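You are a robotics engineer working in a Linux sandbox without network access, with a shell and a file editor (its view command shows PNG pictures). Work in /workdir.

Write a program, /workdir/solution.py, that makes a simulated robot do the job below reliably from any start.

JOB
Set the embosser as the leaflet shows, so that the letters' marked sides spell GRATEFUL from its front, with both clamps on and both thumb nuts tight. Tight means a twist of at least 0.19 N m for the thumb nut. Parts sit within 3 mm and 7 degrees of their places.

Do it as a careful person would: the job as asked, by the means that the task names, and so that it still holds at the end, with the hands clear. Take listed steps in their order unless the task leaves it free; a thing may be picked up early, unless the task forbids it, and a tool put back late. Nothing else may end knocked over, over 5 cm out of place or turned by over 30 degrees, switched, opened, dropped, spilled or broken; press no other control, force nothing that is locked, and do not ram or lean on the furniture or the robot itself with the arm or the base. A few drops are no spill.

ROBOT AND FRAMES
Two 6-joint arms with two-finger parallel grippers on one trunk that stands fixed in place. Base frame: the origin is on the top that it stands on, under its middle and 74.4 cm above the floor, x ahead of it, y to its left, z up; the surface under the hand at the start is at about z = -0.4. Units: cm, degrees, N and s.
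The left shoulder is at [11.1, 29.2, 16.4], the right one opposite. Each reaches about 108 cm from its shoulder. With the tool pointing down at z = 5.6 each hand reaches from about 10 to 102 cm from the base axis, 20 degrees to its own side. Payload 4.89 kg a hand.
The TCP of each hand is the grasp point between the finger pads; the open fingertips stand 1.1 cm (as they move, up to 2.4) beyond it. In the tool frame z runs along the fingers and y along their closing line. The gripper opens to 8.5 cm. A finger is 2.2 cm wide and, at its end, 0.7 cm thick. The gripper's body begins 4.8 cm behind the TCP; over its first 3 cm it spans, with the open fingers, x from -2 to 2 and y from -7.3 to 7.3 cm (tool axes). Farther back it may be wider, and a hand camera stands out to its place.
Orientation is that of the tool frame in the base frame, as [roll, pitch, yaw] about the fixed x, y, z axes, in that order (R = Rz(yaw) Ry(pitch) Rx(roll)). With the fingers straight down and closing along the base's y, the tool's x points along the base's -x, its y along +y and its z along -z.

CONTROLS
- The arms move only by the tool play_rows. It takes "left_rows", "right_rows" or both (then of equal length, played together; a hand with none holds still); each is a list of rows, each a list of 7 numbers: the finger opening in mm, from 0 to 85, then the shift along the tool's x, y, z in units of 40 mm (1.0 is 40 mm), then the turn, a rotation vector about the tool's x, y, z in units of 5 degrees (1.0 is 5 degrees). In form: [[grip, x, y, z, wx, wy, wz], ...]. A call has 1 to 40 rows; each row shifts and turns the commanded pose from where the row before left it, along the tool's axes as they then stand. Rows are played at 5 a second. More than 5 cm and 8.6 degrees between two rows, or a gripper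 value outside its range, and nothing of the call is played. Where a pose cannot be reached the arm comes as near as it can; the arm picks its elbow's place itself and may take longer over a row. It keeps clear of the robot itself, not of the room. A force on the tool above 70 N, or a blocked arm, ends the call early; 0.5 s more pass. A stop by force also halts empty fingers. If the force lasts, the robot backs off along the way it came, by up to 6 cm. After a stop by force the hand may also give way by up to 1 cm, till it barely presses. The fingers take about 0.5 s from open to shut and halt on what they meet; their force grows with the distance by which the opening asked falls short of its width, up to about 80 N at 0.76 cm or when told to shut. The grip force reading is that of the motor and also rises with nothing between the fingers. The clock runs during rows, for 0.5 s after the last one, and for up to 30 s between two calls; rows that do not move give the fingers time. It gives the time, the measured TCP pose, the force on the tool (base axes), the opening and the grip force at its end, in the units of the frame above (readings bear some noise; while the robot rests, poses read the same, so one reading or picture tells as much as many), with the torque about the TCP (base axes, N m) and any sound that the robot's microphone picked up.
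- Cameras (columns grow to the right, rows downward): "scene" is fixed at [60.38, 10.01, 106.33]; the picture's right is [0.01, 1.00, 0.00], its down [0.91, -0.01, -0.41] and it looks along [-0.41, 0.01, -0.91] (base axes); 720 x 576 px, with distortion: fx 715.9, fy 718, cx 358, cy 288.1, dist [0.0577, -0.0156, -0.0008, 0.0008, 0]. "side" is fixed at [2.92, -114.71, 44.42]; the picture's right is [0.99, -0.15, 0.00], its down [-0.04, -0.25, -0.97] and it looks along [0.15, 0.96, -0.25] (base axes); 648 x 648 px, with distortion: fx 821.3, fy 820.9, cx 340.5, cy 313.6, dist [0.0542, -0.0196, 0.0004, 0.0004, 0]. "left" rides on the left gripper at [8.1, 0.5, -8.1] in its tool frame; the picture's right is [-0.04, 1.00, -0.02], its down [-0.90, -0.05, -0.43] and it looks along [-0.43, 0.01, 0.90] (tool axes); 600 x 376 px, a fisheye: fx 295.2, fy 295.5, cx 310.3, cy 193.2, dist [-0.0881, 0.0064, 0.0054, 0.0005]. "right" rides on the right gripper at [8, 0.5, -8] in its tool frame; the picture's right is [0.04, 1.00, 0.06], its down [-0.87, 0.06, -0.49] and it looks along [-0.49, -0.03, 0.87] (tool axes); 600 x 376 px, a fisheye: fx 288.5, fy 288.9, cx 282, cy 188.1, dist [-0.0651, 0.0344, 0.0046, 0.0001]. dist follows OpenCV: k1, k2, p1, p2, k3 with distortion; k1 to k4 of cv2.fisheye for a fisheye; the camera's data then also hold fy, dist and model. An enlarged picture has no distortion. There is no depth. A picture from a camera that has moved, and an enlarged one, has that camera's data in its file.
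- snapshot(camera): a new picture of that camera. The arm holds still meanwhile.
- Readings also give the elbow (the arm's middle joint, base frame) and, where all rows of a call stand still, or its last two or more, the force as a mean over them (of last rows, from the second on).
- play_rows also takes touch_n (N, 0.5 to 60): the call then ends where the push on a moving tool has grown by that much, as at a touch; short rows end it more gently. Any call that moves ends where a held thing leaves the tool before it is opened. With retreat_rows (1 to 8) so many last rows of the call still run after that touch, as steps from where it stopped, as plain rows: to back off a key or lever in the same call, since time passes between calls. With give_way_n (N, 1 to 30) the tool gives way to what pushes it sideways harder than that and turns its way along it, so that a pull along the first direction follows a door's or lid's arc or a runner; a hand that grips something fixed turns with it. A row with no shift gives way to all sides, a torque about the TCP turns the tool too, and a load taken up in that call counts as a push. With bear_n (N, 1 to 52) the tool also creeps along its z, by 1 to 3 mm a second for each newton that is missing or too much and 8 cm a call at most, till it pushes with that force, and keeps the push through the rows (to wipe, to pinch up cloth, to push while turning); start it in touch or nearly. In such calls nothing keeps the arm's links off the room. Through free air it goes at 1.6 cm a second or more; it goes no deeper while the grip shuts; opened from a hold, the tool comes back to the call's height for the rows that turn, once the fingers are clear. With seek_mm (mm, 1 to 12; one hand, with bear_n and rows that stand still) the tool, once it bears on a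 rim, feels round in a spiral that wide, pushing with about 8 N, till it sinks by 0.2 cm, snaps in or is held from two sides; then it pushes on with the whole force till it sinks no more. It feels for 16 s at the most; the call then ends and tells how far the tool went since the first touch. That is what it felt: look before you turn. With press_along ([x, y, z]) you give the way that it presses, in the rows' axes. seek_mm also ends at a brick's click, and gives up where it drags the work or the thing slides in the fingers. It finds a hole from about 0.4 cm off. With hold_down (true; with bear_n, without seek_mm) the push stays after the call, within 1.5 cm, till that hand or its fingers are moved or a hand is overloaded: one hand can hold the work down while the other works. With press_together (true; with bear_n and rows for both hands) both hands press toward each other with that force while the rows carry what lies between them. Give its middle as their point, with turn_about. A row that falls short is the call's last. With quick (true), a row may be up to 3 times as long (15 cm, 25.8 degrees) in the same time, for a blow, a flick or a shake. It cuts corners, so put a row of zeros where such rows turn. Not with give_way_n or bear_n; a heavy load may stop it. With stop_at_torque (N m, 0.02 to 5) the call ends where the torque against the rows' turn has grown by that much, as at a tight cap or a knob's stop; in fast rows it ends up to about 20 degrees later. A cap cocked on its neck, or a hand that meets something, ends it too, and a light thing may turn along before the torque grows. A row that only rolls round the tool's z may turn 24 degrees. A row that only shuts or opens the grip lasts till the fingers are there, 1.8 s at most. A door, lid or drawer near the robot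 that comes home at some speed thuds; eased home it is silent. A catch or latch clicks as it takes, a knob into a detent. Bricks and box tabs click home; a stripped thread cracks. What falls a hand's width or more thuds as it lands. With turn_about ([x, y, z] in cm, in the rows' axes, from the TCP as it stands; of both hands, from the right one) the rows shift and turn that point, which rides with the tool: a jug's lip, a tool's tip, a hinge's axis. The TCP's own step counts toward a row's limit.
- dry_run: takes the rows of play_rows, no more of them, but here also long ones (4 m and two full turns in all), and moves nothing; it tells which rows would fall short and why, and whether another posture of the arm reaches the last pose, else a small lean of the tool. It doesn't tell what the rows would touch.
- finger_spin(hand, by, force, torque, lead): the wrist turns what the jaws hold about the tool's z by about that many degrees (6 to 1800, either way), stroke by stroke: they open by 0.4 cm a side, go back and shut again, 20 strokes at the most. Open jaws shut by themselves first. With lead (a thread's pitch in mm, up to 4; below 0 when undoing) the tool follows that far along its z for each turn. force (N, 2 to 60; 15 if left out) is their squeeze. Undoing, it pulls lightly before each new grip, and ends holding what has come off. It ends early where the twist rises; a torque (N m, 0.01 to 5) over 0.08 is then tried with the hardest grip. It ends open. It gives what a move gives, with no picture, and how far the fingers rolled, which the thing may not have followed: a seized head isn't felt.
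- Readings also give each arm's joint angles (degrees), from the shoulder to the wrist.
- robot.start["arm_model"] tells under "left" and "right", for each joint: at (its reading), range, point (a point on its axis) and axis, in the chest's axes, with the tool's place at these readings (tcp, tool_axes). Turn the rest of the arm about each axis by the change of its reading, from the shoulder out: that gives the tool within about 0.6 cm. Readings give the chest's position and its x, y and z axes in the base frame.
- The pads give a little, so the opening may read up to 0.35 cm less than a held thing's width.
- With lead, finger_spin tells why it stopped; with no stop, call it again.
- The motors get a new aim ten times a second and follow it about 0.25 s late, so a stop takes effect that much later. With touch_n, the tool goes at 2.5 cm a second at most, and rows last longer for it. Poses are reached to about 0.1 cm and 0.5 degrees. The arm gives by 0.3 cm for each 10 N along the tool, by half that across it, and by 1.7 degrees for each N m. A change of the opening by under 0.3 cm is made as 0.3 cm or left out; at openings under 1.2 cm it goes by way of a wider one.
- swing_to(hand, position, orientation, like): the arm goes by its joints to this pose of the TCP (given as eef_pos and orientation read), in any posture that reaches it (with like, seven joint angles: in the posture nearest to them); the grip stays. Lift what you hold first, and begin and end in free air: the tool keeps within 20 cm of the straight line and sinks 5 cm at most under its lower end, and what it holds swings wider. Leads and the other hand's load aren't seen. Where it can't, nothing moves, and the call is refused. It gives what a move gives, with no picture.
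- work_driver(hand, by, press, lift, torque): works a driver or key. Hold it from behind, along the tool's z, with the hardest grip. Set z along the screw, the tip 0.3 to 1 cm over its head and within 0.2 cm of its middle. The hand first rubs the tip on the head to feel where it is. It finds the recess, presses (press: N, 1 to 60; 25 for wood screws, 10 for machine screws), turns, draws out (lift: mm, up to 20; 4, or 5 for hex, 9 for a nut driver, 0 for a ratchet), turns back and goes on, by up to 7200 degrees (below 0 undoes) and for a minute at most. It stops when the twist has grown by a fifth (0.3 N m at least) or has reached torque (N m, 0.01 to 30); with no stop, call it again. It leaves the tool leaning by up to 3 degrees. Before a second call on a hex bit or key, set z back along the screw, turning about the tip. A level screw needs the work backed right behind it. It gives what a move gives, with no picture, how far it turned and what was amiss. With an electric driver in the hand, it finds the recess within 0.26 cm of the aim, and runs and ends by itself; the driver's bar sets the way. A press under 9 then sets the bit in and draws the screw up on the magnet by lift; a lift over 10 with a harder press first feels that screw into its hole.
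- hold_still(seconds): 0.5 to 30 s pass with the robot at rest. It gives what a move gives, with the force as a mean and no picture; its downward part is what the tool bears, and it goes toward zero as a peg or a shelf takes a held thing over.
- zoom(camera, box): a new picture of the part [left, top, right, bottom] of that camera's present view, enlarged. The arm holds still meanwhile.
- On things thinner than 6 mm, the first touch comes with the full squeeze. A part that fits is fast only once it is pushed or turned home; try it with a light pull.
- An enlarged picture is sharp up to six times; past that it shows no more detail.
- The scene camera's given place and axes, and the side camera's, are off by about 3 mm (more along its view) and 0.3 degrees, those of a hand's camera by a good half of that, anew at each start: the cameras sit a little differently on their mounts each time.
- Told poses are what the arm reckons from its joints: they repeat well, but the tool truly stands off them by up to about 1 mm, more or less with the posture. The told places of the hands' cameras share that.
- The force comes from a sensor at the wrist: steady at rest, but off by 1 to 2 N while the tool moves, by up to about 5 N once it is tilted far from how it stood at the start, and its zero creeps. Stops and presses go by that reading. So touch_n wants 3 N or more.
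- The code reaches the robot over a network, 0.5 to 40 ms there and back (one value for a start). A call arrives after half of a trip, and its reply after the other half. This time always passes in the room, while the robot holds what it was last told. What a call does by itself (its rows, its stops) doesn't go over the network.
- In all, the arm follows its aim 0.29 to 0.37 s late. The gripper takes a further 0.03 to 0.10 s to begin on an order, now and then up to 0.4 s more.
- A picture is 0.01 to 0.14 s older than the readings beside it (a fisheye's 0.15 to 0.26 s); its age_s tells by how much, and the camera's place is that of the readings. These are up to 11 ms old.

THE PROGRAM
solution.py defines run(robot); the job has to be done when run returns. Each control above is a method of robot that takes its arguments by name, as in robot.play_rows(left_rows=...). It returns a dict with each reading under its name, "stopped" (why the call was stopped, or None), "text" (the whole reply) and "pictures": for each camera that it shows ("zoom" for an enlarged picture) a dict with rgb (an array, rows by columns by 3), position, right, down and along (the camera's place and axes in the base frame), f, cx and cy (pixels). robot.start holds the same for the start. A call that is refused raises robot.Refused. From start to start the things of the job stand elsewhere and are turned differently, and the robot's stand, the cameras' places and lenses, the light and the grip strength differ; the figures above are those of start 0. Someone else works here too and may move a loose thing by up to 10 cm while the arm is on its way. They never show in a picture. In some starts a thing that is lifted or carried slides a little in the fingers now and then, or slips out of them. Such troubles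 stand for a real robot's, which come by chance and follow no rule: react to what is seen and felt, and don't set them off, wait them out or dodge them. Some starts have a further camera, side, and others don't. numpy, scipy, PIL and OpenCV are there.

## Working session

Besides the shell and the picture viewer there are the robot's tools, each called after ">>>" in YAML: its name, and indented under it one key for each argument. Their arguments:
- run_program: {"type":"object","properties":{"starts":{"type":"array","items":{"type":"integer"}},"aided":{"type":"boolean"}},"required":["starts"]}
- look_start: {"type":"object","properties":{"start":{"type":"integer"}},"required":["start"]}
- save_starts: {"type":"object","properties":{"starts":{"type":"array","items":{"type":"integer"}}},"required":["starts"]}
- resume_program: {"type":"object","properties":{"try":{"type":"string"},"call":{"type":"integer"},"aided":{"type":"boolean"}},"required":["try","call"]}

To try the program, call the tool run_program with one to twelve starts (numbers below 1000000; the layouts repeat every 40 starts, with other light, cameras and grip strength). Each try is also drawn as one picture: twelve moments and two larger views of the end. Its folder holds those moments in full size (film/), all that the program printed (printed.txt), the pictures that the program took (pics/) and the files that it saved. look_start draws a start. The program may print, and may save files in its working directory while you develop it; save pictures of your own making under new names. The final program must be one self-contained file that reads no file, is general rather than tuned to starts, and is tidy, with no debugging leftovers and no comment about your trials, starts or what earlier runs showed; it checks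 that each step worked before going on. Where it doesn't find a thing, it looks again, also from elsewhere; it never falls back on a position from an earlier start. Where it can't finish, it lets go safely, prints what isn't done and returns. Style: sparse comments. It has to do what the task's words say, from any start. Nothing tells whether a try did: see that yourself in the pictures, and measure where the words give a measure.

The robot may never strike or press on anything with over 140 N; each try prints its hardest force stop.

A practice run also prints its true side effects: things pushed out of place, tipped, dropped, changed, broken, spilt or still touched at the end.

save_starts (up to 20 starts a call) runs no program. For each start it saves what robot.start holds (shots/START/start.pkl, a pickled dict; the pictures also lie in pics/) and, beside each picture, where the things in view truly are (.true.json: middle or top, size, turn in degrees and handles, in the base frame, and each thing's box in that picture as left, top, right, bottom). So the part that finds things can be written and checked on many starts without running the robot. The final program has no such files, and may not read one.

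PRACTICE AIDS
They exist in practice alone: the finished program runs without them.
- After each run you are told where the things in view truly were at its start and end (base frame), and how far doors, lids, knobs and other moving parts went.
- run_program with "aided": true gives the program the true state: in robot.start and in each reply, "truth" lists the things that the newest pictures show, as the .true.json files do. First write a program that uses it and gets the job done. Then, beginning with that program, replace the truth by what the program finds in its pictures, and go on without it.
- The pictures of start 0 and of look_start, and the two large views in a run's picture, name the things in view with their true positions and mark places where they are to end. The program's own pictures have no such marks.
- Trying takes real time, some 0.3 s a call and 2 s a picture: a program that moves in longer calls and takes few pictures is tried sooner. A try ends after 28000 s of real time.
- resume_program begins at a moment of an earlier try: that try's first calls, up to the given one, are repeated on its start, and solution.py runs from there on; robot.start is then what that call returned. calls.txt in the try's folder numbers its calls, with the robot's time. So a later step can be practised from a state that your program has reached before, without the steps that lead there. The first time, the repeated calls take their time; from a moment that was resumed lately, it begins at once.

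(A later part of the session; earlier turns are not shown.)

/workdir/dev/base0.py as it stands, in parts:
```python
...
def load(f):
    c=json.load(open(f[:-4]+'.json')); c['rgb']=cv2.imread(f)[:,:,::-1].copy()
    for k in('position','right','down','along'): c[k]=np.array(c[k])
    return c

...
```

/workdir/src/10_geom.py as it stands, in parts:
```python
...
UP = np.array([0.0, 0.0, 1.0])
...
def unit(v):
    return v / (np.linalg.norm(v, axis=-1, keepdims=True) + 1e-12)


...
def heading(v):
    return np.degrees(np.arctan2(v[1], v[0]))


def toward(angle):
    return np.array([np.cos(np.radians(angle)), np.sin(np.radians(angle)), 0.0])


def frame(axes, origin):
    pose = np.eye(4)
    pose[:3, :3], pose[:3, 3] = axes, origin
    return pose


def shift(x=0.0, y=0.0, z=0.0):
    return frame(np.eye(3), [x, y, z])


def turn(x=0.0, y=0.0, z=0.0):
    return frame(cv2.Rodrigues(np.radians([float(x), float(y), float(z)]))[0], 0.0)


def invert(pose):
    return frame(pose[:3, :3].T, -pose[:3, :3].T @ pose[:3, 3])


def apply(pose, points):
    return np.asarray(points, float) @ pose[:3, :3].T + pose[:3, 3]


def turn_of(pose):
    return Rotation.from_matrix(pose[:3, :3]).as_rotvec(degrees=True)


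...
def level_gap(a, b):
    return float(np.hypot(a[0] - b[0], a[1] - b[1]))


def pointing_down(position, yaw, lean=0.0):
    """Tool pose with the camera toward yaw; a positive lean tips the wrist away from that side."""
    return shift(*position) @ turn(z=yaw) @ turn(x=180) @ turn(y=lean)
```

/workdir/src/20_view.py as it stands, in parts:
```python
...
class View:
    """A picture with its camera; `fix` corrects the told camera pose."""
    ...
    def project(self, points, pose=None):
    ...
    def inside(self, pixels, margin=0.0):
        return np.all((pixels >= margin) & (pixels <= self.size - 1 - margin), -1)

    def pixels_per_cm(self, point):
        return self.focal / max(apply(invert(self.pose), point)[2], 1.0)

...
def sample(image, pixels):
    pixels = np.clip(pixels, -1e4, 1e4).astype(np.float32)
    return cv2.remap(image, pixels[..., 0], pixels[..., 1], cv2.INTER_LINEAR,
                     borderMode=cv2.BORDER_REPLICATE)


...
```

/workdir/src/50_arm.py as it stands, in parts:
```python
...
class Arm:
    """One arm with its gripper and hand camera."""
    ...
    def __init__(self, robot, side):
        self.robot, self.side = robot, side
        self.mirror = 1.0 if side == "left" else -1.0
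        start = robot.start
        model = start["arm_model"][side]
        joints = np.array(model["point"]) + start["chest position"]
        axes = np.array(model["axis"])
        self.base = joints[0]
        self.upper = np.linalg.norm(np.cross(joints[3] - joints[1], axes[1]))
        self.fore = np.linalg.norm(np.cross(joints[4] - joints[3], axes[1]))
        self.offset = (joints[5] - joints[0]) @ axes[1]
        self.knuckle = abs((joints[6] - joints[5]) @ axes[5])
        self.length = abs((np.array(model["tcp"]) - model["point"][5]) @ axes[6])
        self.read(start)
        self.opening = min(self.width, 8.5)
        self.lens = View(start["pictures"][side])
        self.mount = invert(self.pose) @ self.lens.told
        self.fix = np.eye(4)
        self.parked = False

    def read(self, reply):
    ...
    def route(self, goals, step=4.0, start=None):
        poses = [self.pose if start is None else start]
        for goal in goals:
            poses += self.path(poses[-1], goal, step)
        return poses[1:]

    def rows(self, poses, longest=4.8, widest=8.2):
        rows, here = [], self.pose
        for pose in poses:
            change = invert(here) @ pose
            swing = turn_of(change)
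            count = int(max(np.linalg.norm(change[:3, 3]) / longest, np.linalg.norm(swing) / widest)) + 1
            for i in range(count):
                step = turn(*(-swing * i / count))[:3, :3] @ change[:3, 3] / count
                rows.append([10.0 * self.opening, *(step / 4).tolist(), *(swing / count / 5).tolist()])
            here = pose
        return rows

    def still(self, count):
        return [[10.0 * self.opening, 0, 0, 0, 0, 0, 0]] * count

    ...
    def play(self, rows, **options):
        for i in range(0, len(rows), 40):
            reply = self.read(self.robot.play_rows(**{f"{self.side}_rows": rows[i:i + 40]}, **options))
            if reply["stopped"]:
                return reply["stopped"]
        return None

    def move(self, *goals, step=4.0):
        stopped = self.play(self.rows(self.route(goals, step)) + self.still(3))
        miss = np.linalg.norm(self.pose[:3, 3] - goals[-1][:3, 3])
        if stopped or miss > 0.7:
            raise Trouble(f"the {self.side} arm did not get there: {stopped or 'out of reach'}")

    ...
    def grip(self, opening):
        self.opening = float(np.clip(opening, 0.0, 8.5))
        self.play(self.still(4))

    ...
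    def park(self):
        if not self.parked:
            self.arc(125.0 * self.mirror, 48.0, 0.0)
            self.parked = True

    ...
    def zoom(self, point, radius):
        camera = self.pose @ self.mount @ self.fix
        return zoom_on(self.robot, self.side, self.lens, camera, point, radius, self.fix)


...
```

View /workdir/view/a.png

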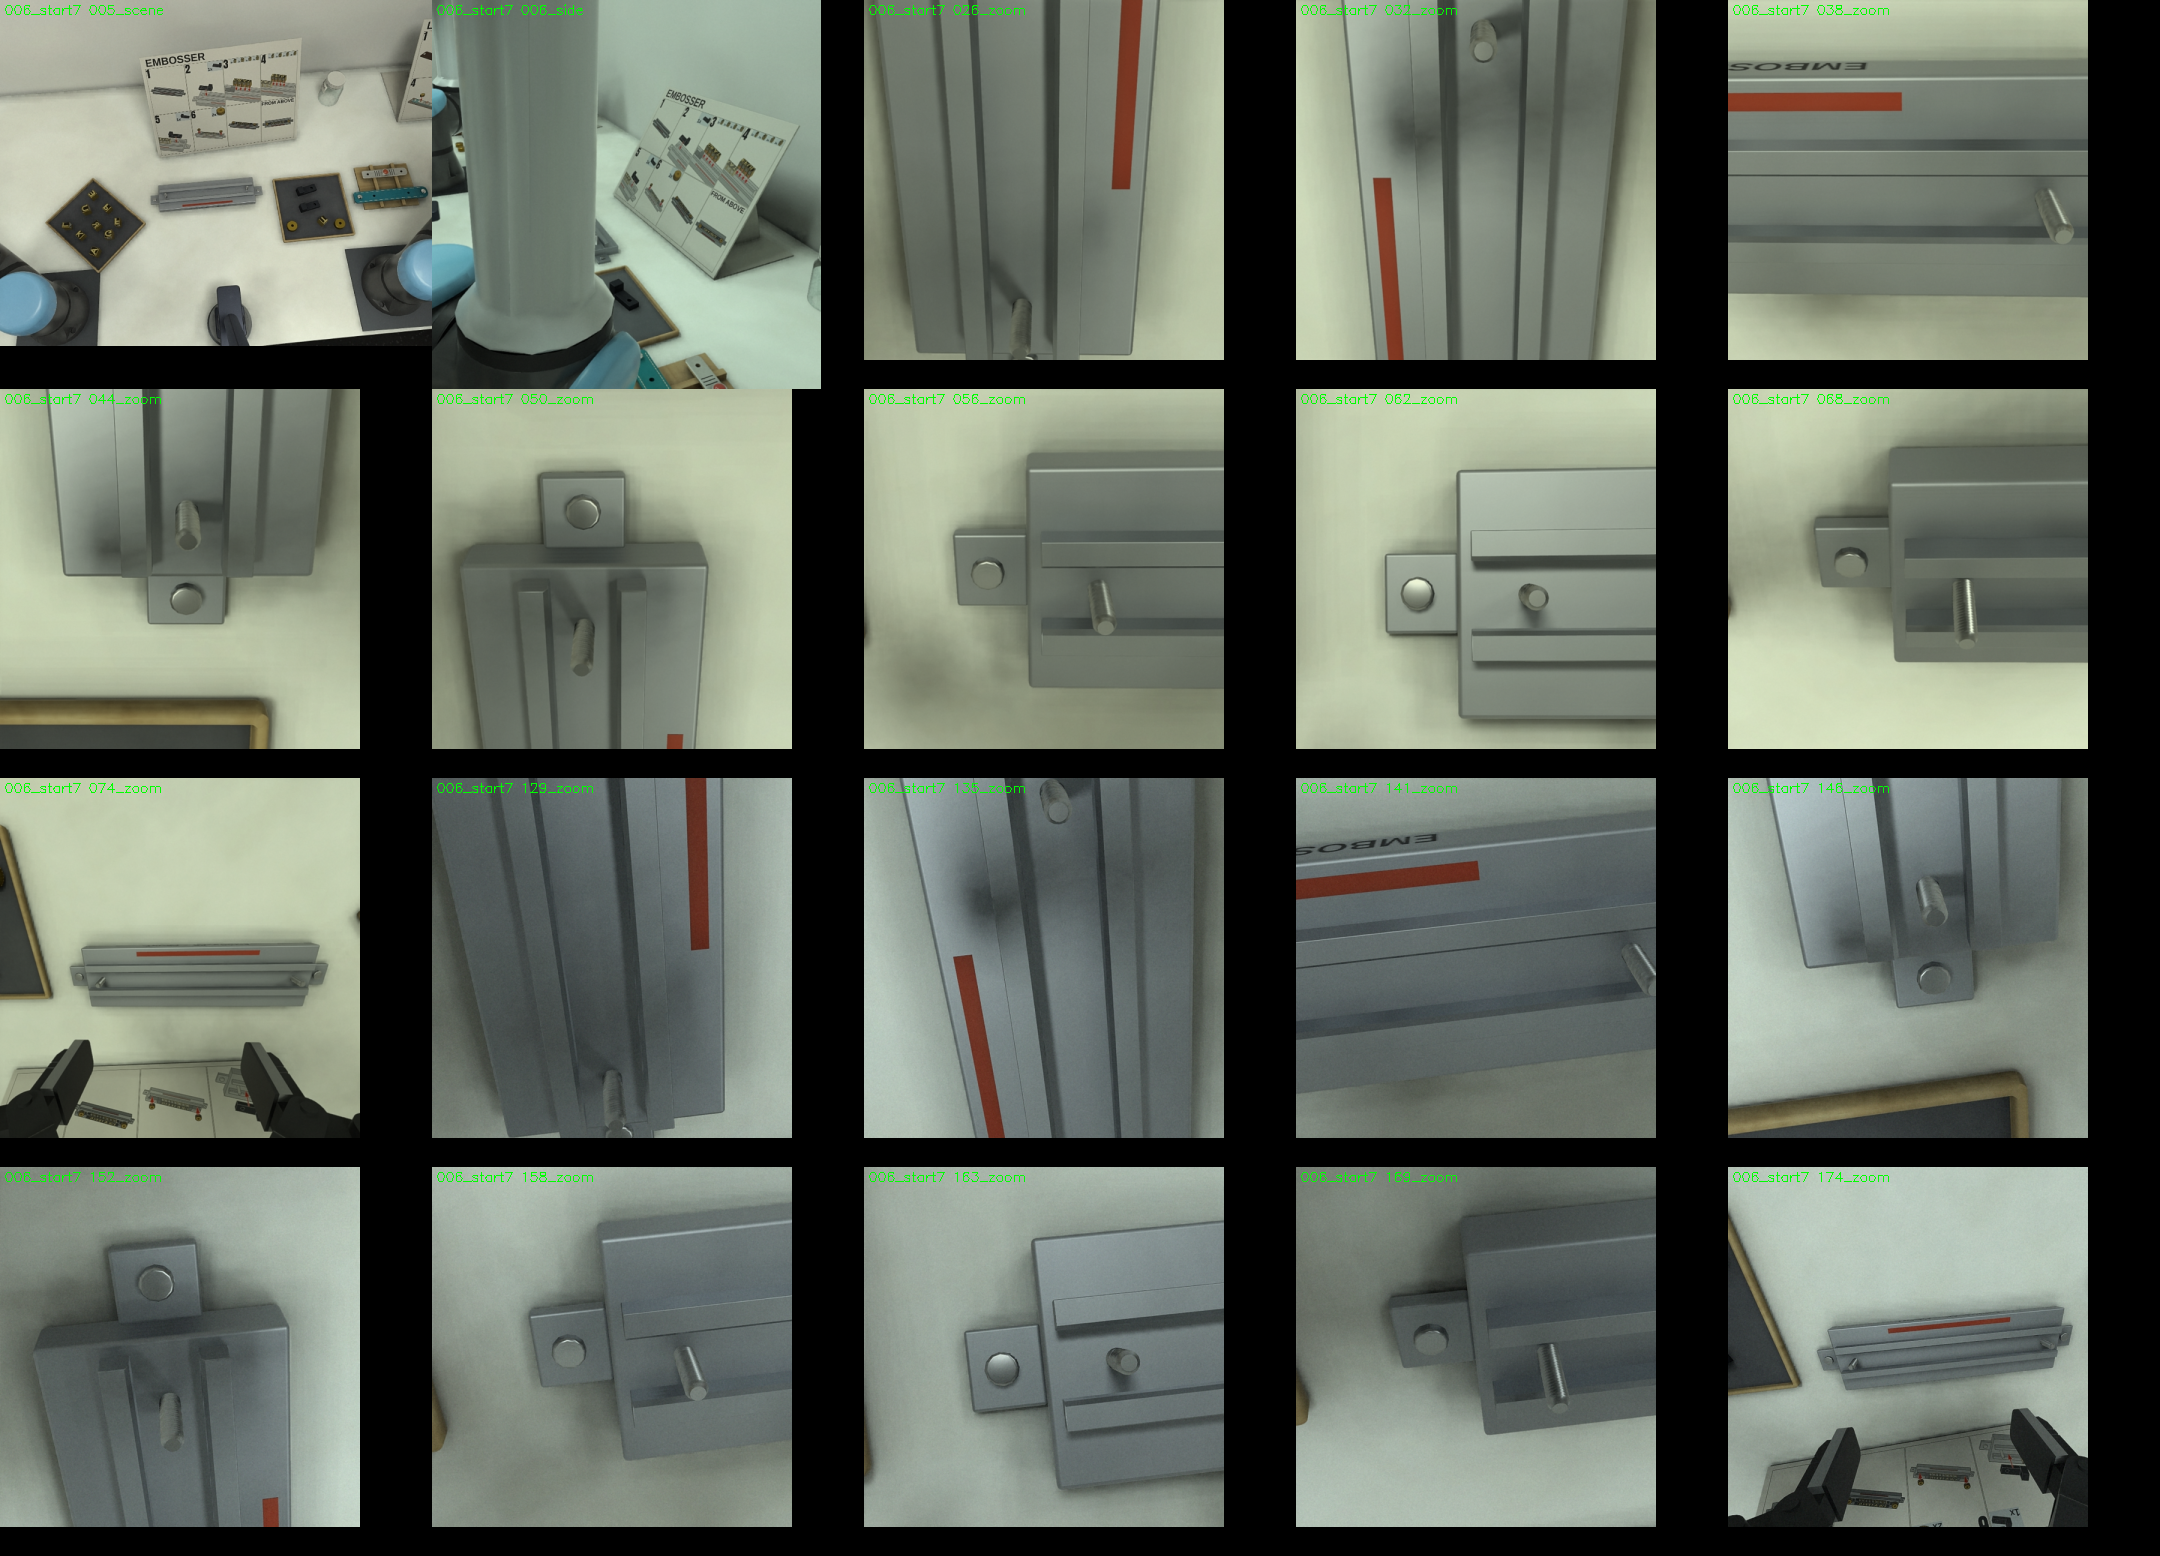

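```bash
cd /workdir; python3 - <<'E'
s=open('src/50_arm.py').read()
s=s.replace("        self.read(start)\n","        self.read(start)\n        self.aim = self.pose\n")
s=s.replace("poses = [self.pose if start is None else start]","poses = [self.aim if start is None else start]")
s=s.replace("rows, here = [], self.pose","rows, here = [], self.aim")
s=s.replace("        miss = np.linalg","        self.aim = goals[-1]\n        miss = np.linalg")
open('src/50_arm.py','w').write(s)
E
cat src/10_geom.py src/20_view.py src/50_arm.py > solution.py; cat >> solution.py <<'E'
def show(A,g,tag=''):
    e=invert(g)@A.pose
    print(tag,np.round(A.pose[:3,3]-g[:3,3],2),np.round(turn_of(e),1),A.reply['stopped'] or '')
def run(robot):
    L=Arm(robot,'left'); R=Arm(robot,'right')
    L.move(shift(z=5)@L.aim); R.park(); A=L
    rng=np.random.default_rng(0)
    for i in range(6):
        g=pointing_down(np.add([28,10,14],rng.uniform(-6,6,3)),180+rng.uniform(-60,60),rng.uniform(-10,10)); A.move(g); show(A,g,'big')
        A.play(A.still(5)); show(A,g,'   wait')
    g0=g
    for i in range(8):
        g=shift(x=0.03)@g; A.move(g); show(A,g0,f'x{.03*(i+1):.2f}')
    for i in range(8):
        g=g@turn(z=0.15); A.move(g); show(A,g0,f'r{.15*(i+1):.2f}')
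    for w in (8.5,6,4,3,2.6,2.2,1.9,1.5,0):
        g=pointing_down([22,3,3],180); A.move(g); A.grip(w)
        A.play([[w*10,0,0,0.3/4,0,0,0]]*12,touch_n=3); print(w,A.width,A.pose[2,3],A.force)
        A.aim=frame(g[:3,:3],[22,3,A.pose[2,3]])
    A.move(g); show(A,g)
    print('\n'*3000)
E
```

```text
(no output)
```

>>> run_program:
  starts: [47]

```text
start 47: the program ran to its end; ended at 108 s after 58 calls; force stops 0; side effects: none; picture: runs/007_start47/film.png
truly, at the start (base frame, cm): letter g stamp middle [24.5, 29.9, 1.4], turned -84.0 degrees; letter r stamp middle [27.2, 33.2, 1.4], turned 38.0 degrees; letter a stamp middle [20.1, 33.4, 1.4], turned 157.0 degrees; letter t stamp middle [23.7, -27.4, 1.3], turned -53.0 degrees; letter e stamp middle [36.1, 34.7, 1.4], turned 41.0 degrees; letter f stamp middle [27.6, 27.6, 1.4], turned -89.0 degrees; letter u stamp middle [31.9, 36.3, 1.4], turned 17.0 degrees; letter l stamp middle [27.7, 41.2, 1.4], turned -3.0 degrees; end clamp middle [28.4, -24.9, 1.1], turned 103.0 degrees; end clamp middle [33.3, -24.9, 1.1], turned 104.0 degrees; thumb nut middle [23.1, -19.2, 0.6], turned 142.0 degrees; thumb nut middle [22.8, -32.1, 0.6], turned -165.0 degrees; leaflet middle [58.1, -3.5, 12.6], turned -86.0 degrees; bead jar middle [64.0, -37.2, 4.6], turned 150.0 degrees; letter p stamp middle [31.8, 30.5, 1.3], turned -135.0 degrees; clamp tray middle [28.5, -25.8, 0.0], turned -88.0 degrees
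truly, at the end (base frame, cm): letter g stamp middle [24.5, 29.9, 1.4], turned -84.0 degrees; letter r stamp middle [27.2, 33.2, 1.4], turned 38.0 degrees; letter a stamp middle [20.1, 33.4, 1.4], turned 157.0 degrees; letter t stamp middle [23.7, -27.4, 1.3], turned -53.0 degrees; letter e stamp middle [36.1, 34.7, 1.4], turned 41.0 degrees; letter f stamp middle [27.6, 27.6, 1.4], turned -89.0 degrees; letter u stamp middle [31.9, 36.3, 1.4], turned 17.0 degrees; letter l stamp middle [27.7, 41.2, 1.4], turned -3.0 degrees; end clamp middle [28.4, -24.9, 1.1], turned 103.0 degrees; end clamp middle [33.3, -24.9, 1.1], turned 104.0 degrees; thumb nut middle [23.1, -19.2, 0.6], turned 142.0 degrees; thumb nut middle [22.8, -32.1, 0.6], turned -165.0 degrees; letter p stamp middle [31.8, 30.5, 1.3], turned -135.0 degrees; clamp tray middle [28.5, -25.8, 0.0], turned -88.0 degrees; type tray middle [28.4, 34.0, 0.1], turned -135.0 degrees; letter k stamp middle [24.9, 37.4, 1.2], turned -135.0 degrees
```

```bash
cd /workdir; d=$(ls -d runs/*|tail -1); echo $d; grep . $d/printed.txt | cut -c1-230
```

```text
runs/007_start47
big [-0.01 -0.02 -0.04] [-0.1 -0.2 -0.2] 
   wait [-0.   -0.01 -0.03] [-0.1 -0.2 -0.2] 
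big [ 0.02 -0.04 -0.  ] [-0.1  0.1  0. ] 
   wait [ 0.02 -0.04 -0.  ] [-0.1  0.1  0.1] 
big [ 0.04 -0.   -0.02] [-0.   0.   0.1] 
   wait [ 0.03 -0.   -0.02] [-0.   0.   0.1] 
big [-0.01 -0.02 -0.06] [0.1 0.1 0.2] 
   wait [-0.01 -0.02 -0.06] [0.1 0.1 0.2] 
big [0.04 0.04 0.02] [-0.  -0.   0.3] 
   wait [0.03 0.05 0.02] [-0.  -0.   0.3] 
big [-0.06  0.01  0.03] [ 0.  -0.2 -0. ] 
   wait [-0.05  0.01  0.03] [ 0.  -0.2 -0. ] 
x0.03 [ 0.05  0.02 -0.  ] [ 0.  -0.2 -0. ] 
x0.06 [ 0.05  0.02 -0.  ] [-0.  -0.2  0.1] 
x0.09 [ 0.05  0.01 -0.  ] [-0.  -0.2  0.1] 
x0.12 [0.16 0.01 0.01] [ 0.  -0.2 -0. ] 
x0.15 [0.16 0.01 0.01] [-0.  -0.2  0.1] 
x0.18 [0.16 0.01 0.01] [-0.  -0.2  0.1] 
x0.21 [0.26 0.01 0.01] [-0.  -0.2  0.1] 
x0.24 [0.26 0.01 0.01] [-0.  -0.2  0.1] 
r0.15 [0.26 0.01 0.01] [-0.  -0.2  0.1] 
r0.30 [0.26 0.01 0.01] [-0.  -0.2  0.1] 
r0.45 [0.26 0.01 0.01] [-0.  -0.2  0.6] 
r0.60 [0.26 0.01 0.01] [-0.  -0.2  0.6] 
r0.75 [0.26 0.01 0.01] [-0.  -0.2  0.6] 
r0.90 [0.25 0.01 0.01] [-0.  -0.2  1. ] 
r1.05 [0.25 0.01 0.01] [-0.  -0.2  1. ] 
r1.20 [0.26 0.01 0.01] [-0.1 -0.2  1.1] 
8.5 8.51 0.6 [0.1 0.2 0.8]
6 6.05 1.37 [ 0.1 -0.4  1.2]
4 4.03 1.75 [-0.1  0.1  1. ]
3 3.04 1.84 [-0.4  0.2  1.1]
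2.6 2.64 1.88 [-0.5  0.1  1.1]
2.2 2.24 1.89 [-0.4  0.3  1.2]
1.9 1.92 1.92 [-0.5  0.6  1.1]
1.5 1.52 1.93 [-0.1 -0.1  0.7]
0 0.0 1.86 [0.3 0.1 0.9]
 [-0.03  0.01  0.  ] [0.1 0.  0.1] 
```

```bash
cd /workdir; cat > src/30_shape.py <<'E'


# ---------------------------------------------------------------- shapes and edge fitting

class Shape:
    """Boxes (low, high), upright cylinders (x, y, radius, z0, z1), and rings and lines on their faces."""

    def __init__(self, boxes=(), cylinders=(), rings=(), lines=()):
        self.boxes = np.array(boxes, float).reshape(-1, 2, 3)
        self.cylinders = np.array(cylinders, float).reshape(-1, 5)
        self.rings = list(rings) + [(x, y, r, z) for x, y, r, *ends in self.cylinders for z in ends]
        self.lines = [np.array(line, float) for line in lines]
        for box in self.boxes:
            corners = np.array(list(itertools.product(*box.T)))
            self.lines += [corners[[i, i | bit]] for i in range(8) for bit in (1, 2, 4) if not i & bit]

    def edges(self, eye, spacing):
        """Points on all edges, with the edges' directions."""
        lines = list(self.lines)
        for x, y, r, z0, z1 in self.cylinders:
            spread = np.degrees(np.arccos(r / max(level_gap(eye, (x, y)), r)))
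            for sign in (-1, 1):
                side = np.array([x, y, 0]) + r * toward(heading(eye - [x, y, 0]) + sign * spread)
                lines.append((side + z0 * UP, side + z1 * UP))
        points, tangents = [], []
        for a, b in lines:
            count = max(int(np.linalg.norm(b - a) / spacing), 1)
            points.append(a + np.outer((np.arange(count) + 0.75) / (count + 0.5), b - a))
            tangents.append(np.tile(unit(b - a), (count, 1)))
        for x, y, r, z in self.rings:
            angles = np.linspace(0, 2 * np.pi, max(int(2 * np.pi * r / spacing), 12), endpoint=False)
            spokes = np.stack([np.cos(angles), np.sin(angles), 0 * angles], 1)
            points.append([x, y, z] + r * spokes)
            tangents.append(np.cross(UP, spokes))
        return np.concatenate(points), np.concatenate(tangents)

    def hides(self, points, eye, inset=0.01):
        """Which of the points lie behind the shape, seen from the eye."""
        ray = eye - points + 1e-9
        hidden = np.zeros(points.shape[:-1], bool)
        for low, high in self.boxes:
            a, b = (low + inset - points) / ray, (high - inset - points) / ray
            hidden |= np.maximum(np.minimum(a, b).max(-1), 0) < np.minimum(np.maximum(a, b).min(-1), 1)
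        for x, y, r, z0, z1 in self.cylinders:
            away = points[..., :2] - [x, y]
            square = (ray[..., :2] ** 2).sum(-1)
            nearest = -(away * ray[..., :2]).sum(-1) / square
            chord = nearest ** 2 - ((away ** 2).sum(-1) - (r - inset) ** 2) / square
            half = np.sqrt(np.maximum(chord, 0))
            a, b = (z0 + inset - points[..., 2]) / ray[..., 2], (z1 - inset - points[..., 2]) / ray[..., 2]
            enter = np.maximum(np.maximum(np.minimum(a, b), nearest - half), 0)
            hidden |= enter < np.minimum(np.maximum(a, b), nearest + half)
        return hidden


def visible_edges(view, shape, pose, spacing, screens=(), scale=1.0):
    """Edge points that show in the view: their places on the shape, their pixels and their normals."""
    eye = apply(invert(pose), view.eye) / scale
    points, tangents = shape.edges(eye, spacing)
    places = apply(pose, scale * points)
    pixels = view.project(places)
    run = view.project(apply(pose, scale * points + 0.01 * tangents)) - pixels
    keep = view.inside(pixels, 4) & ~shape.hides(points, eye)
    keep &= np.linalg.norm(run, axis=1) * np.linalg.norm(places - view.eye, axis=1) > 0.0025 * view.focal
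    for other, other_pose in screens:
        back = invert(other_pose)
        keep &= ~other.hides(apply(back, places), apply(back, view.eye))
    return points[keep], pixels[keep], unit(run[keep]) @ [[0, 1], [-1, 0]]


def edge_offsets(view, pixels, normals, reach):
    """How far along each normal the picture's edge lies, in pixels, and how clear it is."""
    if not len(pixels):
        return np.zeros(0), np.zeros(0)
    step = max(0.5, reach / 16)
    steps = np.arange(-np.ceil(reach / step) - 2, np.ceil(reach / step) + 3) * step
    line = pixels[:, None] + steps[:, None] * normals[:, None]
    sideways = (normals @ [[0, -1], [1, 0]])[:, None]
    tone = view.tone(max(1.0, step))
    profile = np.mean([sample(tone, line + k * sideways) for k in (-4, -2, 0, 2, 4)], 0)
    slope = np.linalg.norm(profile[:, 2:] - profile[:, :-2], axis=2) / (2 * step) * max(1.0, step)
    before, here, after = slope[:, :-2], slope[:, 1:-1], slope[:, 2:]
    clear = here ** 2 / (here ** 2 + 0.03 ** 2) * ((here >= before) & (here > after))
    best = np.argmax(clear * here ** 0.25 * np.exp(-(steps[2:-2] / reach) ** 2), 1)
    at = np.arange(len(best)), best
    between = 0.5 * (before[at] - after[at]) / np.minimum(before[at] - 2 * here[at] + after[at], -1e-9)
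    return steps[2:-2][best] + step * np.clip(between, -1, 1), clear[at]


def fit_edges(views, shape, state_of, spread, reaches, spacing, screens=()):
    """Moves a shape's edges onto those in the pictures.

    state_of maps the unknowns to the shape's pose, its scale and a camera fix (or None); spread gives
    how large each unknown may be expected to be, and reaches how far edges are sought in each round.
    Returns that state and the share of edge points that found their edge.
    """
    spread = np.asarray(spread, float)
    values = np.zeros(len(spread))
    share = 0.0
    for reach in reaches:
        pose, scale, fix = state_of(values)
        found = []
        for view in views:
            if fix is not None:
                view.pose = view.told @ fix
            points, pixels, normals = visible_edges(view, shape, pose, spacing, screens, scale)
            if len(points):
                span = max(reach * view.pixels_per_cm(apply(pose, scale * points.mean(0))), 2.0)
                offsets, clear = edge_offsets(view, pixels, normals, span)
                found.append((view, points, normals / span, pixels + offsets[:, None] * normals, clear))
        if not found:
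            return state_of(values), 0.0

        def misses(trial):
            pose, scale, fix = state_of(trial)
            return np.concatenate([
                ((view.project(apply(pose, scale * points), None if fix is None else view.told @ fix) - seen)
                 * normals).sum(1) for view, points, normals, seen, _ in found])

        clear = np.concatenate([entry[4] for entry in found])
        miss = misses(values)
        slopes = np.stack([(misses(values + nudge) - miss) / 1e-3 for nudge in np.diag(1e-3 * spread)], 1)
        change = np.zeros(len(spread))
        for width in (0.8, 0.5, 0.35, 0.25, 0.25):
            weights = clear / (1 + ((miss + slopes @ change) / width) ** 2) ** 2 / width ** 2
            change = -np.linalg.solve((slopes.T * weights) @ slopes + 4 * np.eye(len(spread)),
                                      (slopes.T * weights) @ miss + 4 * values / spread)
        values = values + change * spread
        share = float(np.mean(clear * np.exp(-((miss + slopes @ change) / 0.6) ** 4)))
    return state_of(values), share
E
cat > dev/lib.py <<'E'
import glob,json,pickle,sys,os
for _f in sorted(glob.glob('/workdir/src/*.py')): exec(compile(open(_f).read(),_f,'exec'))
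def pic(f):
    c=json.load(open(f[:-4]+'.json')); c['rgb']=cv2.imread(f)[:,:,::-1].copy()
    for k in('position','right','down','along'): c[k]=np.array(c[k])
    return c
def draw(view,shape,pose,spacing=0.15,scale=1.0,im=None,col=(0,0,255),screens=()):
    im=view.rgb[:,:,::-1].copy() if im is None else im
    for p in visible_edges(view,shape,pose,spacing,screens,scale)[1]: cv2.circle(im,(int(round(p[0]*16)),int(round(p[1]*16))),12,col,-1,cv2.LINE_AA,4)
    return im
def mont(ims,cols,out='/workdir/view/a.png',sc=1.0,labels=None):
    ims=[cv2.resize(i,None,fx=sc,fy=sc,interpolation=cv2.INTER_AREA) for i in ims]
    h=max(i.shape[0] for i in ims); w=max(i.shape[1] for i in ims); rows=(len(ims)+cols-1)//cols
    M=np.zeros((rows*h,cols*w,3),np.uint8)
    for k,i in enumerate(ims):
        r,c=divmod(k,cols); M[r*h:r*h+i.shape[0],c*w:c*w+i.shape[1]]=i if i.ndim==3 else i[...,None]
        if labels: cv2.putText(M,str(labels[k]),(c*w+3,r*h+13),0,0.42,(0,255,0),1)
    cv2.imwrite(out,M)
def fit_dims(groups,make,dims,pose0,reaches,spacing,fixes=None,free_fix=True,frozen=()):
    """groups: list of view lists (one per camera)."""
    from scipy.optimize import least_squares
    keys=[k for k in dims if k not in frozen]; nd=len(keys)
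    x=np.r_[[dims[k] for k in keys],np.zeros(10*len(groups))]; x0=x.copy()
    def unpack(x):
        d=dict(dims); d.update(zip(keys,x[:nd])); out=[]
        for g in range(len(groups)):
            v=x[nd+10*g:nd+10*g+10]; p0=pose0[g] if isinstance(pose0,list) else pose0
            out.append((shift(*v[:3])@p0@turn(z=v[3]),(np.eye(4) if fixes is None else fixes[g])@(shift(*v[4:7])@turn(*v[7:]) if free_fix else np.eye(4))))
        return d,out
    ref=make(dims)
    def pts(shape,eye):
        out=[];tan=[]
        def L(s):
            lines=list(s.lines)
            for x,y,r,z0,z1 in s.cylinders:
                sp=np.degrees(np.arccos(r/max(level_gap(eye,(x,y)),r)))
                for sg in(-1,1):
                    side=np.array([x,y,0])+r*toward(heading(eye-[x,y,0])+sg*sp); lines.append((side+z0*UP,side+z1*UP))
            return lines
        for (a,b),(c,d) in zip(L(shape),L(ref)):
            n=max(int(np.linalg.norm(d-c)/spacing),1); out.append(a+np.outer((np.arange(n)+.75)/(n+.5),b-a)); tan.append(np.tile(unit(b-a),(n,1)))
        for (x,y,r,z),rr in zip(shape.rings,ref.rings):
            an=np.linspace(0,2*np.pi,max(int(6.28*rr[2]/spacing),20),endpoint=False); sp=np.stack([np.cos(an),np.sin(an),0*an],1)
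            out.append([x,y,z]+r*sp); tan.append(np.cross(UP,sp))
        return np.concatenate(out),np.concatenate(tan)
    for reach in reaches:
        d,st=unpack(x); sh=make(d); obs=[]
        for g,views in enumerate(groups):
            pose,fix=st[g]
            for v in views:
                v.pose=v.told@fix; eye=apply(invert(pose),v.eye); P,T=pts(sh,eye)
                px=v.project(apply(pose,P)); run=v.project(apply(pose,P+.01*T))-px
                keep=v.inside(px,5)&~sh.hides(P,eye)&(np.linalg.norm(run,axis=1)>.0025*v.pixels_per_cm(pose[:3,3]))
                n=unit(run[keep])@[[0,1],[-1,0]]; span=max(2,reach*v.pixels_per_cm(apply(pose,P[keep].mean(0))))
                o,c=edge_offsets(v,px[keep],n,span); obs.append((g,v,eye,keep,n/span,px[keep]+o[:,None]*n,c))
        def res(x):
            d,st=unpack(x); sh=make(d)
            return np.concatenate([((v.project(apply(st[g][0],pts(sh,eye)[0][keep]),v.told@st[g][1])-seen)*n).sum(1) for g,v,eye,keep,n,seen,c in obs])
        c=np.concatenate([o[-1] for o in obs]); r=res(x); J=np.stack([(res(x+e*1e-4)-r)/1e-4 for e in np.eye(len(x))],1); dx=0*x
        for w in(.8,.5,.35,.25,.25):
            W=c/(1+((r+J@dx)/w)**2)**2/w**2; dx=-np.linalg.solve((J.T*W)@J+10*np.eye(len(x)),(J.T*W)@r+10*(x-x0))
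        x=x+dx; share=np.mean(c*np.exp(-((r+J@dx)/.6)**4))
    d,st=unpack(x)
    print('share %.2f'%share,{k:round(float(v),3) for k,v in d.items()})
    for p,f in st: print(np.round(p[:3,3],3),round(heading(p[:3,0]),2),'fix',np.round(f[:3,3],3),np.round(turn_of(f),2))
    return d,st
E
cat > dev/raildims.py <<'E'
from lib import *
fs=sorted(glob.glob('runs/006_start7/pics/*zoom.png')); V=[View(pic(f)) for f in fs]
def make(d):
    d=type('D',(),d)
    sx=[(-d.sl,d.s0,0.01),(d.sl,d.s0,0.01),(d.sl,d.s1,0.01),(-d.sl,d.s1,0.01)]
    return Shape(boxes=[((-d.L,-d.W,-d.H),(d.L,d.W2,0)),((-d.wl,d.wi,0),(d.wl,d.wo,d.wh)),((-d.wl,-d.wo,0),(d.wl,-d.wi,d.wh)),((d.L,-d.tw,-d.H),(d.tl,d.tw,-d.H+d.th)),((-d.tl,-d.tw,-d.H),(-d.L,d.tw,-d.H+d.th))],
      cylinders=[(s*d.sx,0,d.sr,0,d.sh) for s in(-1,1)]+[(s*d.bx,0,d.br,-d.H+d.th,-d.H+d.th+d.bh) for s in(-1,1)],lines=[(sx[i],sx[(i+1)%4]) for i in range(4)])
dims=dict(L=13.15,W=3.5,W2=3.5,H=1.5,wl=12.8,wi=1.0,wo=1.75,wh=.75,tw=1.2,tl=15.4,th=.3,sx=11.1,sr=.3,sh=2.4,bx=14.35,br=.5,bh=.25,sl=6.9,s0=-3.1,s1=-2.6)
p0=shift(33.4,-0.1,1.0)@turn(z=-89.3)
if __name__=='__main__':
    d,st=fit_dims([V[:9],V[9:]],make,dims,p0,[.6,.5,.4,.3],0.25,frozen=list(dims),free_fix=False)
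    d,st=fit_dims([V[:9],V[9:]],make,dims,[s[0] for s in st],[.4,.3,.3,.2,.2,.15,.1,.1,.07,.07],0.2)
    mont([draw(V[i],make(d),st[i//9][0],.2) for i in (2,4,6,7,9,12)],3)
    pickle.dump(st,open('dev/fix7.pkl','wb'))
E
time PYTHONPATH=dev python3 dev/raildims.py
```

```text
Traceback (most recent call last):
  File "/workdir/dev/raildims.py", line 1, in <module>
    from lib import *
  File "/workdir/dev/lib.py", line 2, in <module>
    for _f in sorted(glob.glob('/workdir/src/*.py')): exec(compile(open(_f).read(),_f,'exec'))
                                                      ~~~~^^^^^^^^^^^^^^^^^^^^^^^^^^^^^^^^^^^^
  File "/workdir/src/10_geom.py", line 5, in <module>
    import cv2
ModuleNotFoundError: No module named 'cv2'

real	0m0.052s
user	0m0.042s
sys	0m0.004s
```

View /workdir/view/a.png

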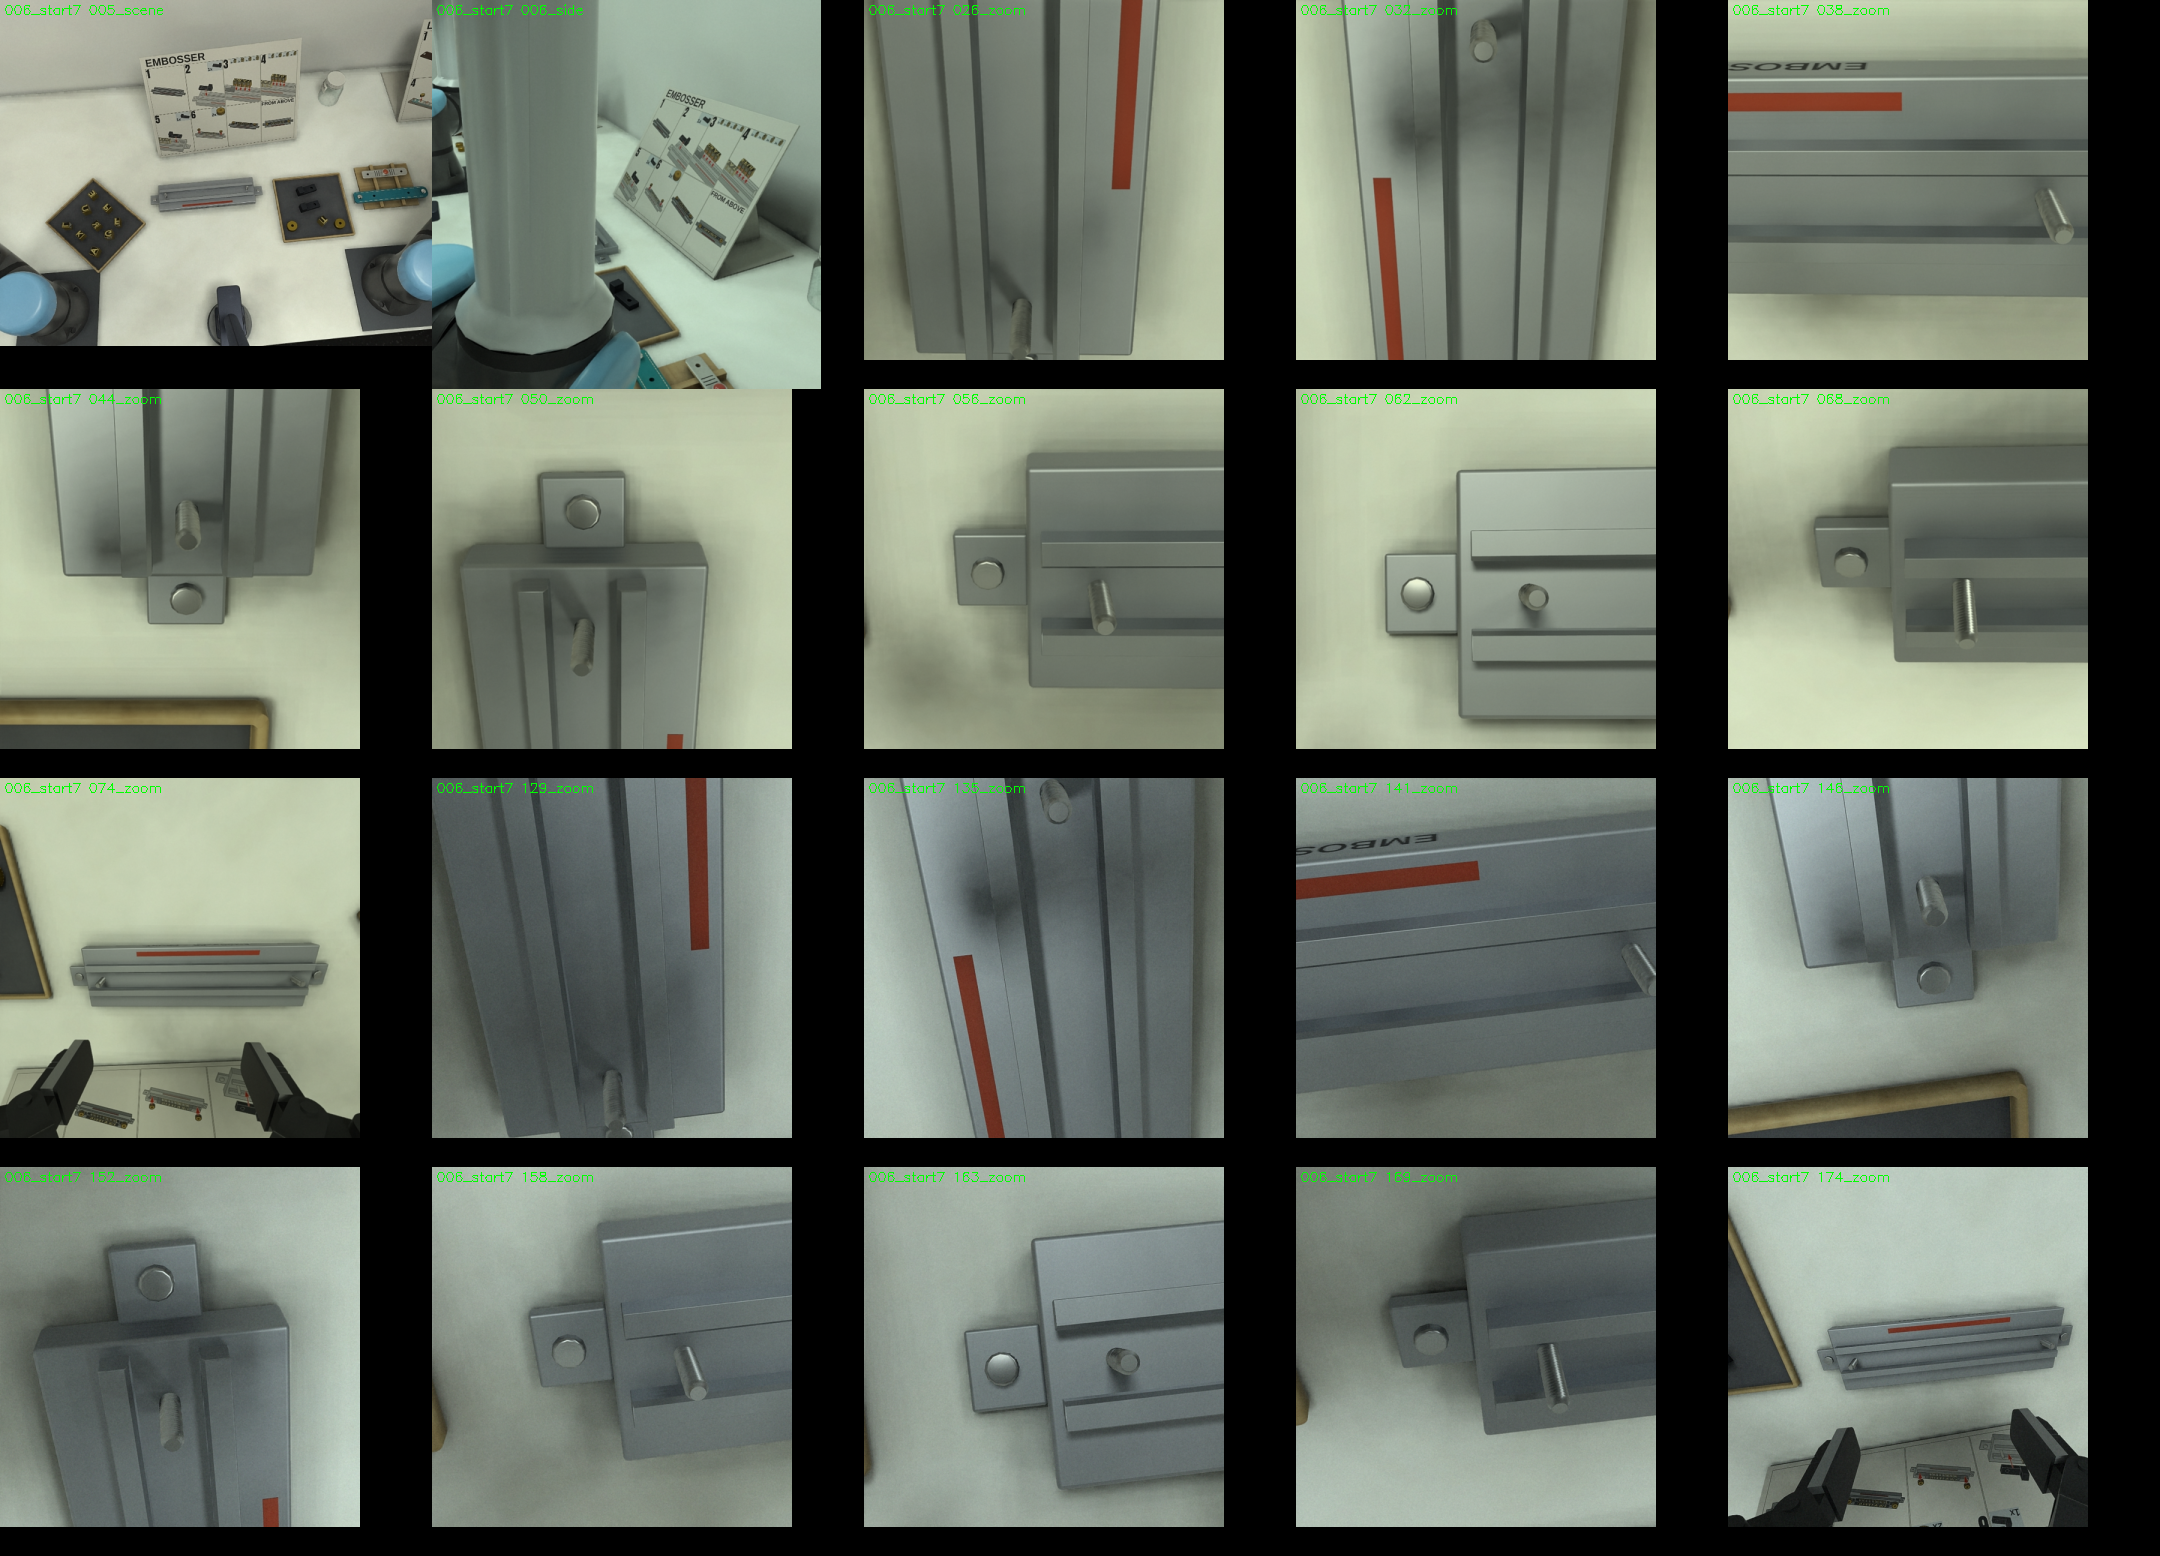

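```bash
cd /workdir; rm view/a.png; sed -i 's/for i in (2,4,6,7,9,12)\],3)/for i in (2,4,6,7,9,12)],3,sc=.85)/' dev/raildims.py; time python3 dev/raildims.py
```

```text
share 0.31 {'L': 13.15, 'W': 3.5, 'W2': 3.5, 'H': 1.5, 'wl': 12.8, 'wi': 1.0, 'wo': 1.75, 'wh': 0.75, 'tw': 1.2, 'tl': 15.4, 'th': 0.3, 'sx': 11.1, 'sr': 0.3, 'sh': 2.4, 'bx': 14.35, 'br': 0.5, 'bh': 0.25, 'sl': 6.9, 's0': -3.1, 's1': -2.6}
[33.626  0.183  0.437] -89.1 fix [0. 0. 0.] [0. 0. 0.]
[33.456 -0.154  1.46 ] -89.11 fix [0. 0. 0.] [0. 0. 0.]
share 0.32 {'L': 12.876, 'W': 3.579, 'W2': 3.044, 'H': 1.818, 'wl': 12.875, 'wi': 1.077, 'wo': 1.863, 'wh': -0.002, 'tw': 1.2, 'tl': 15.552, 'th': -0.041, 'sx': 11.092, 'sr': 0.324, 'sh': 1.944, 'bx': 14.463, 'br': 0.435, 'bh': 0.447, 'sl': 6.926, 's0': -3.131, 's1': -2.836}
[33.745  0.127  1.273] -89.06 fix [-0.177  0.107  0.158] [-0.25  0.06 -0.32]
[33.477 -0.33   1.947] -89.08 fix [-0.046  0.124 -0.19 ] [ 0.21  0.25 -0.24]
real	0m17.766s
user	0m18.973s
sys	0m0.309s
```

View /workdir/view/a.png

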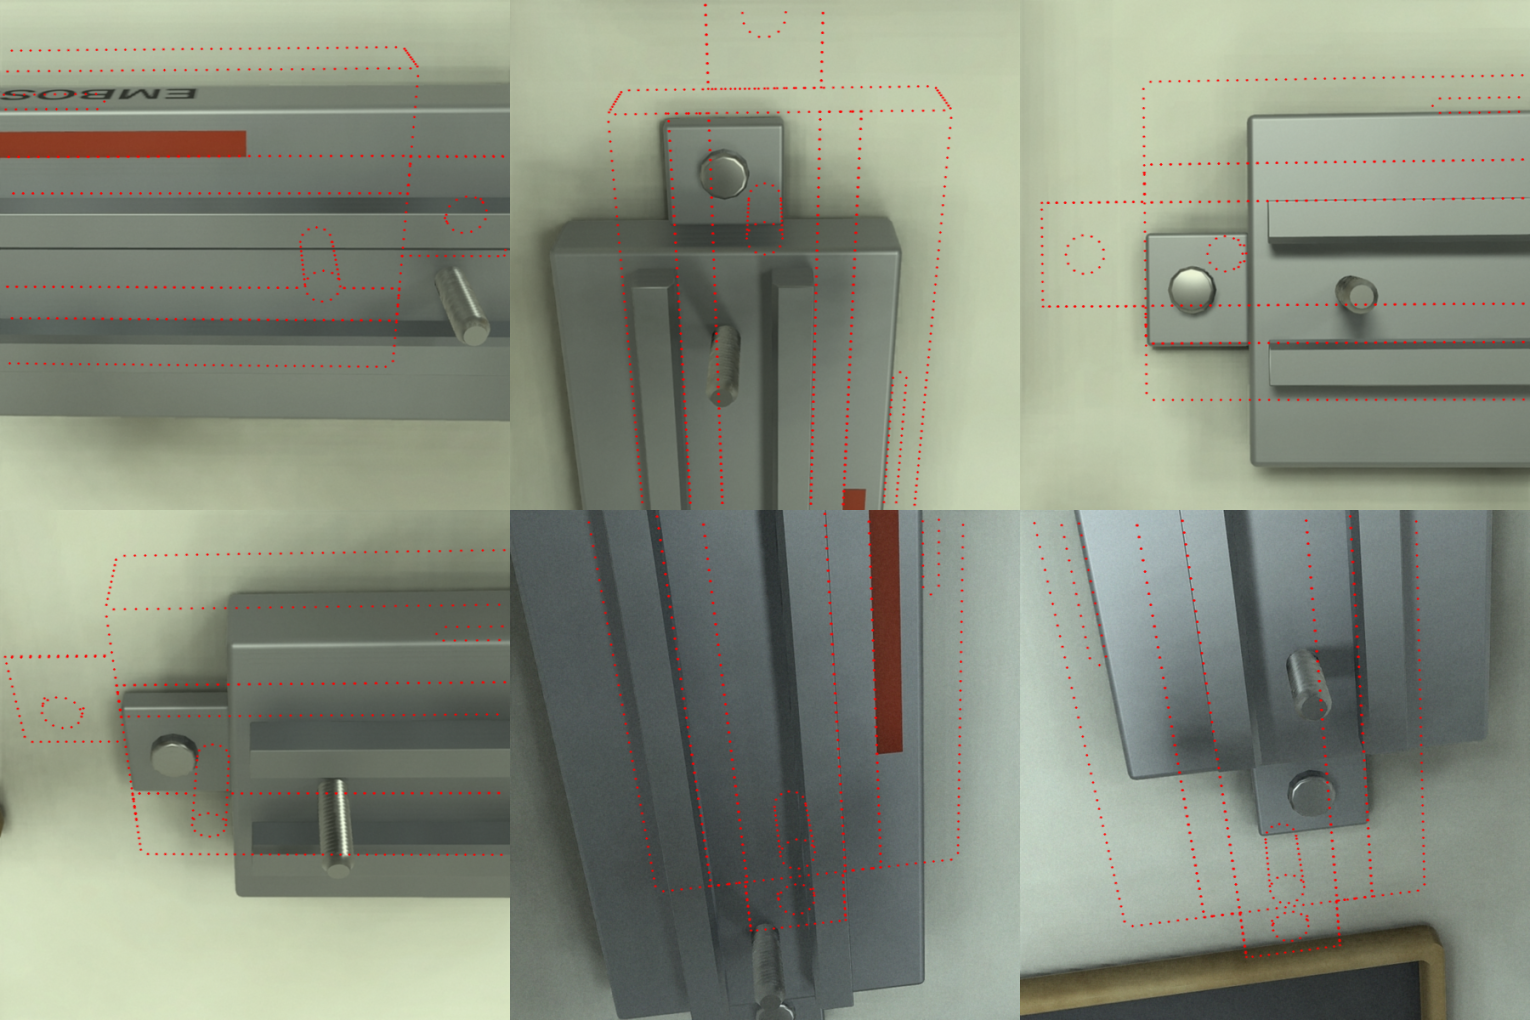

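```bash
cd /workdir; sed -i 's/p0=shift(33.4,-0.1,1.0)/p0=shift(34.5,2.7,1.2)/' dev/raildims.py; python3 dev/raildims.py | tail -3
```

```text
share 0.69 {'L': 13.357, 'W': 3.511, 'W2': 3.73, 'H': 1.076, 'wl': 12.925, 'wi': 1.122, 'wo': 1.838, 'wh': 0.972, 'tw': 1.241, 'tl': 15.673, 'th': -0.001, 'sx': 11.224, 'sr': 0.204, 'sh': 2.425, 'bx': 14.616, 'br': 0.471, 'bh': 0.304, 'sl': 7.02, 's0': -2.718, 's1': -2.718}
[34.158  3.118  1.115] -89.08 fix [ 0.213 -0.151  0.049] [ 0.05  0.   -0.28]
[34.24   3.198  1.022] -89.12 fix [-0.05   0.092  0.636] [ 0.14  0.12 -0.19]
```

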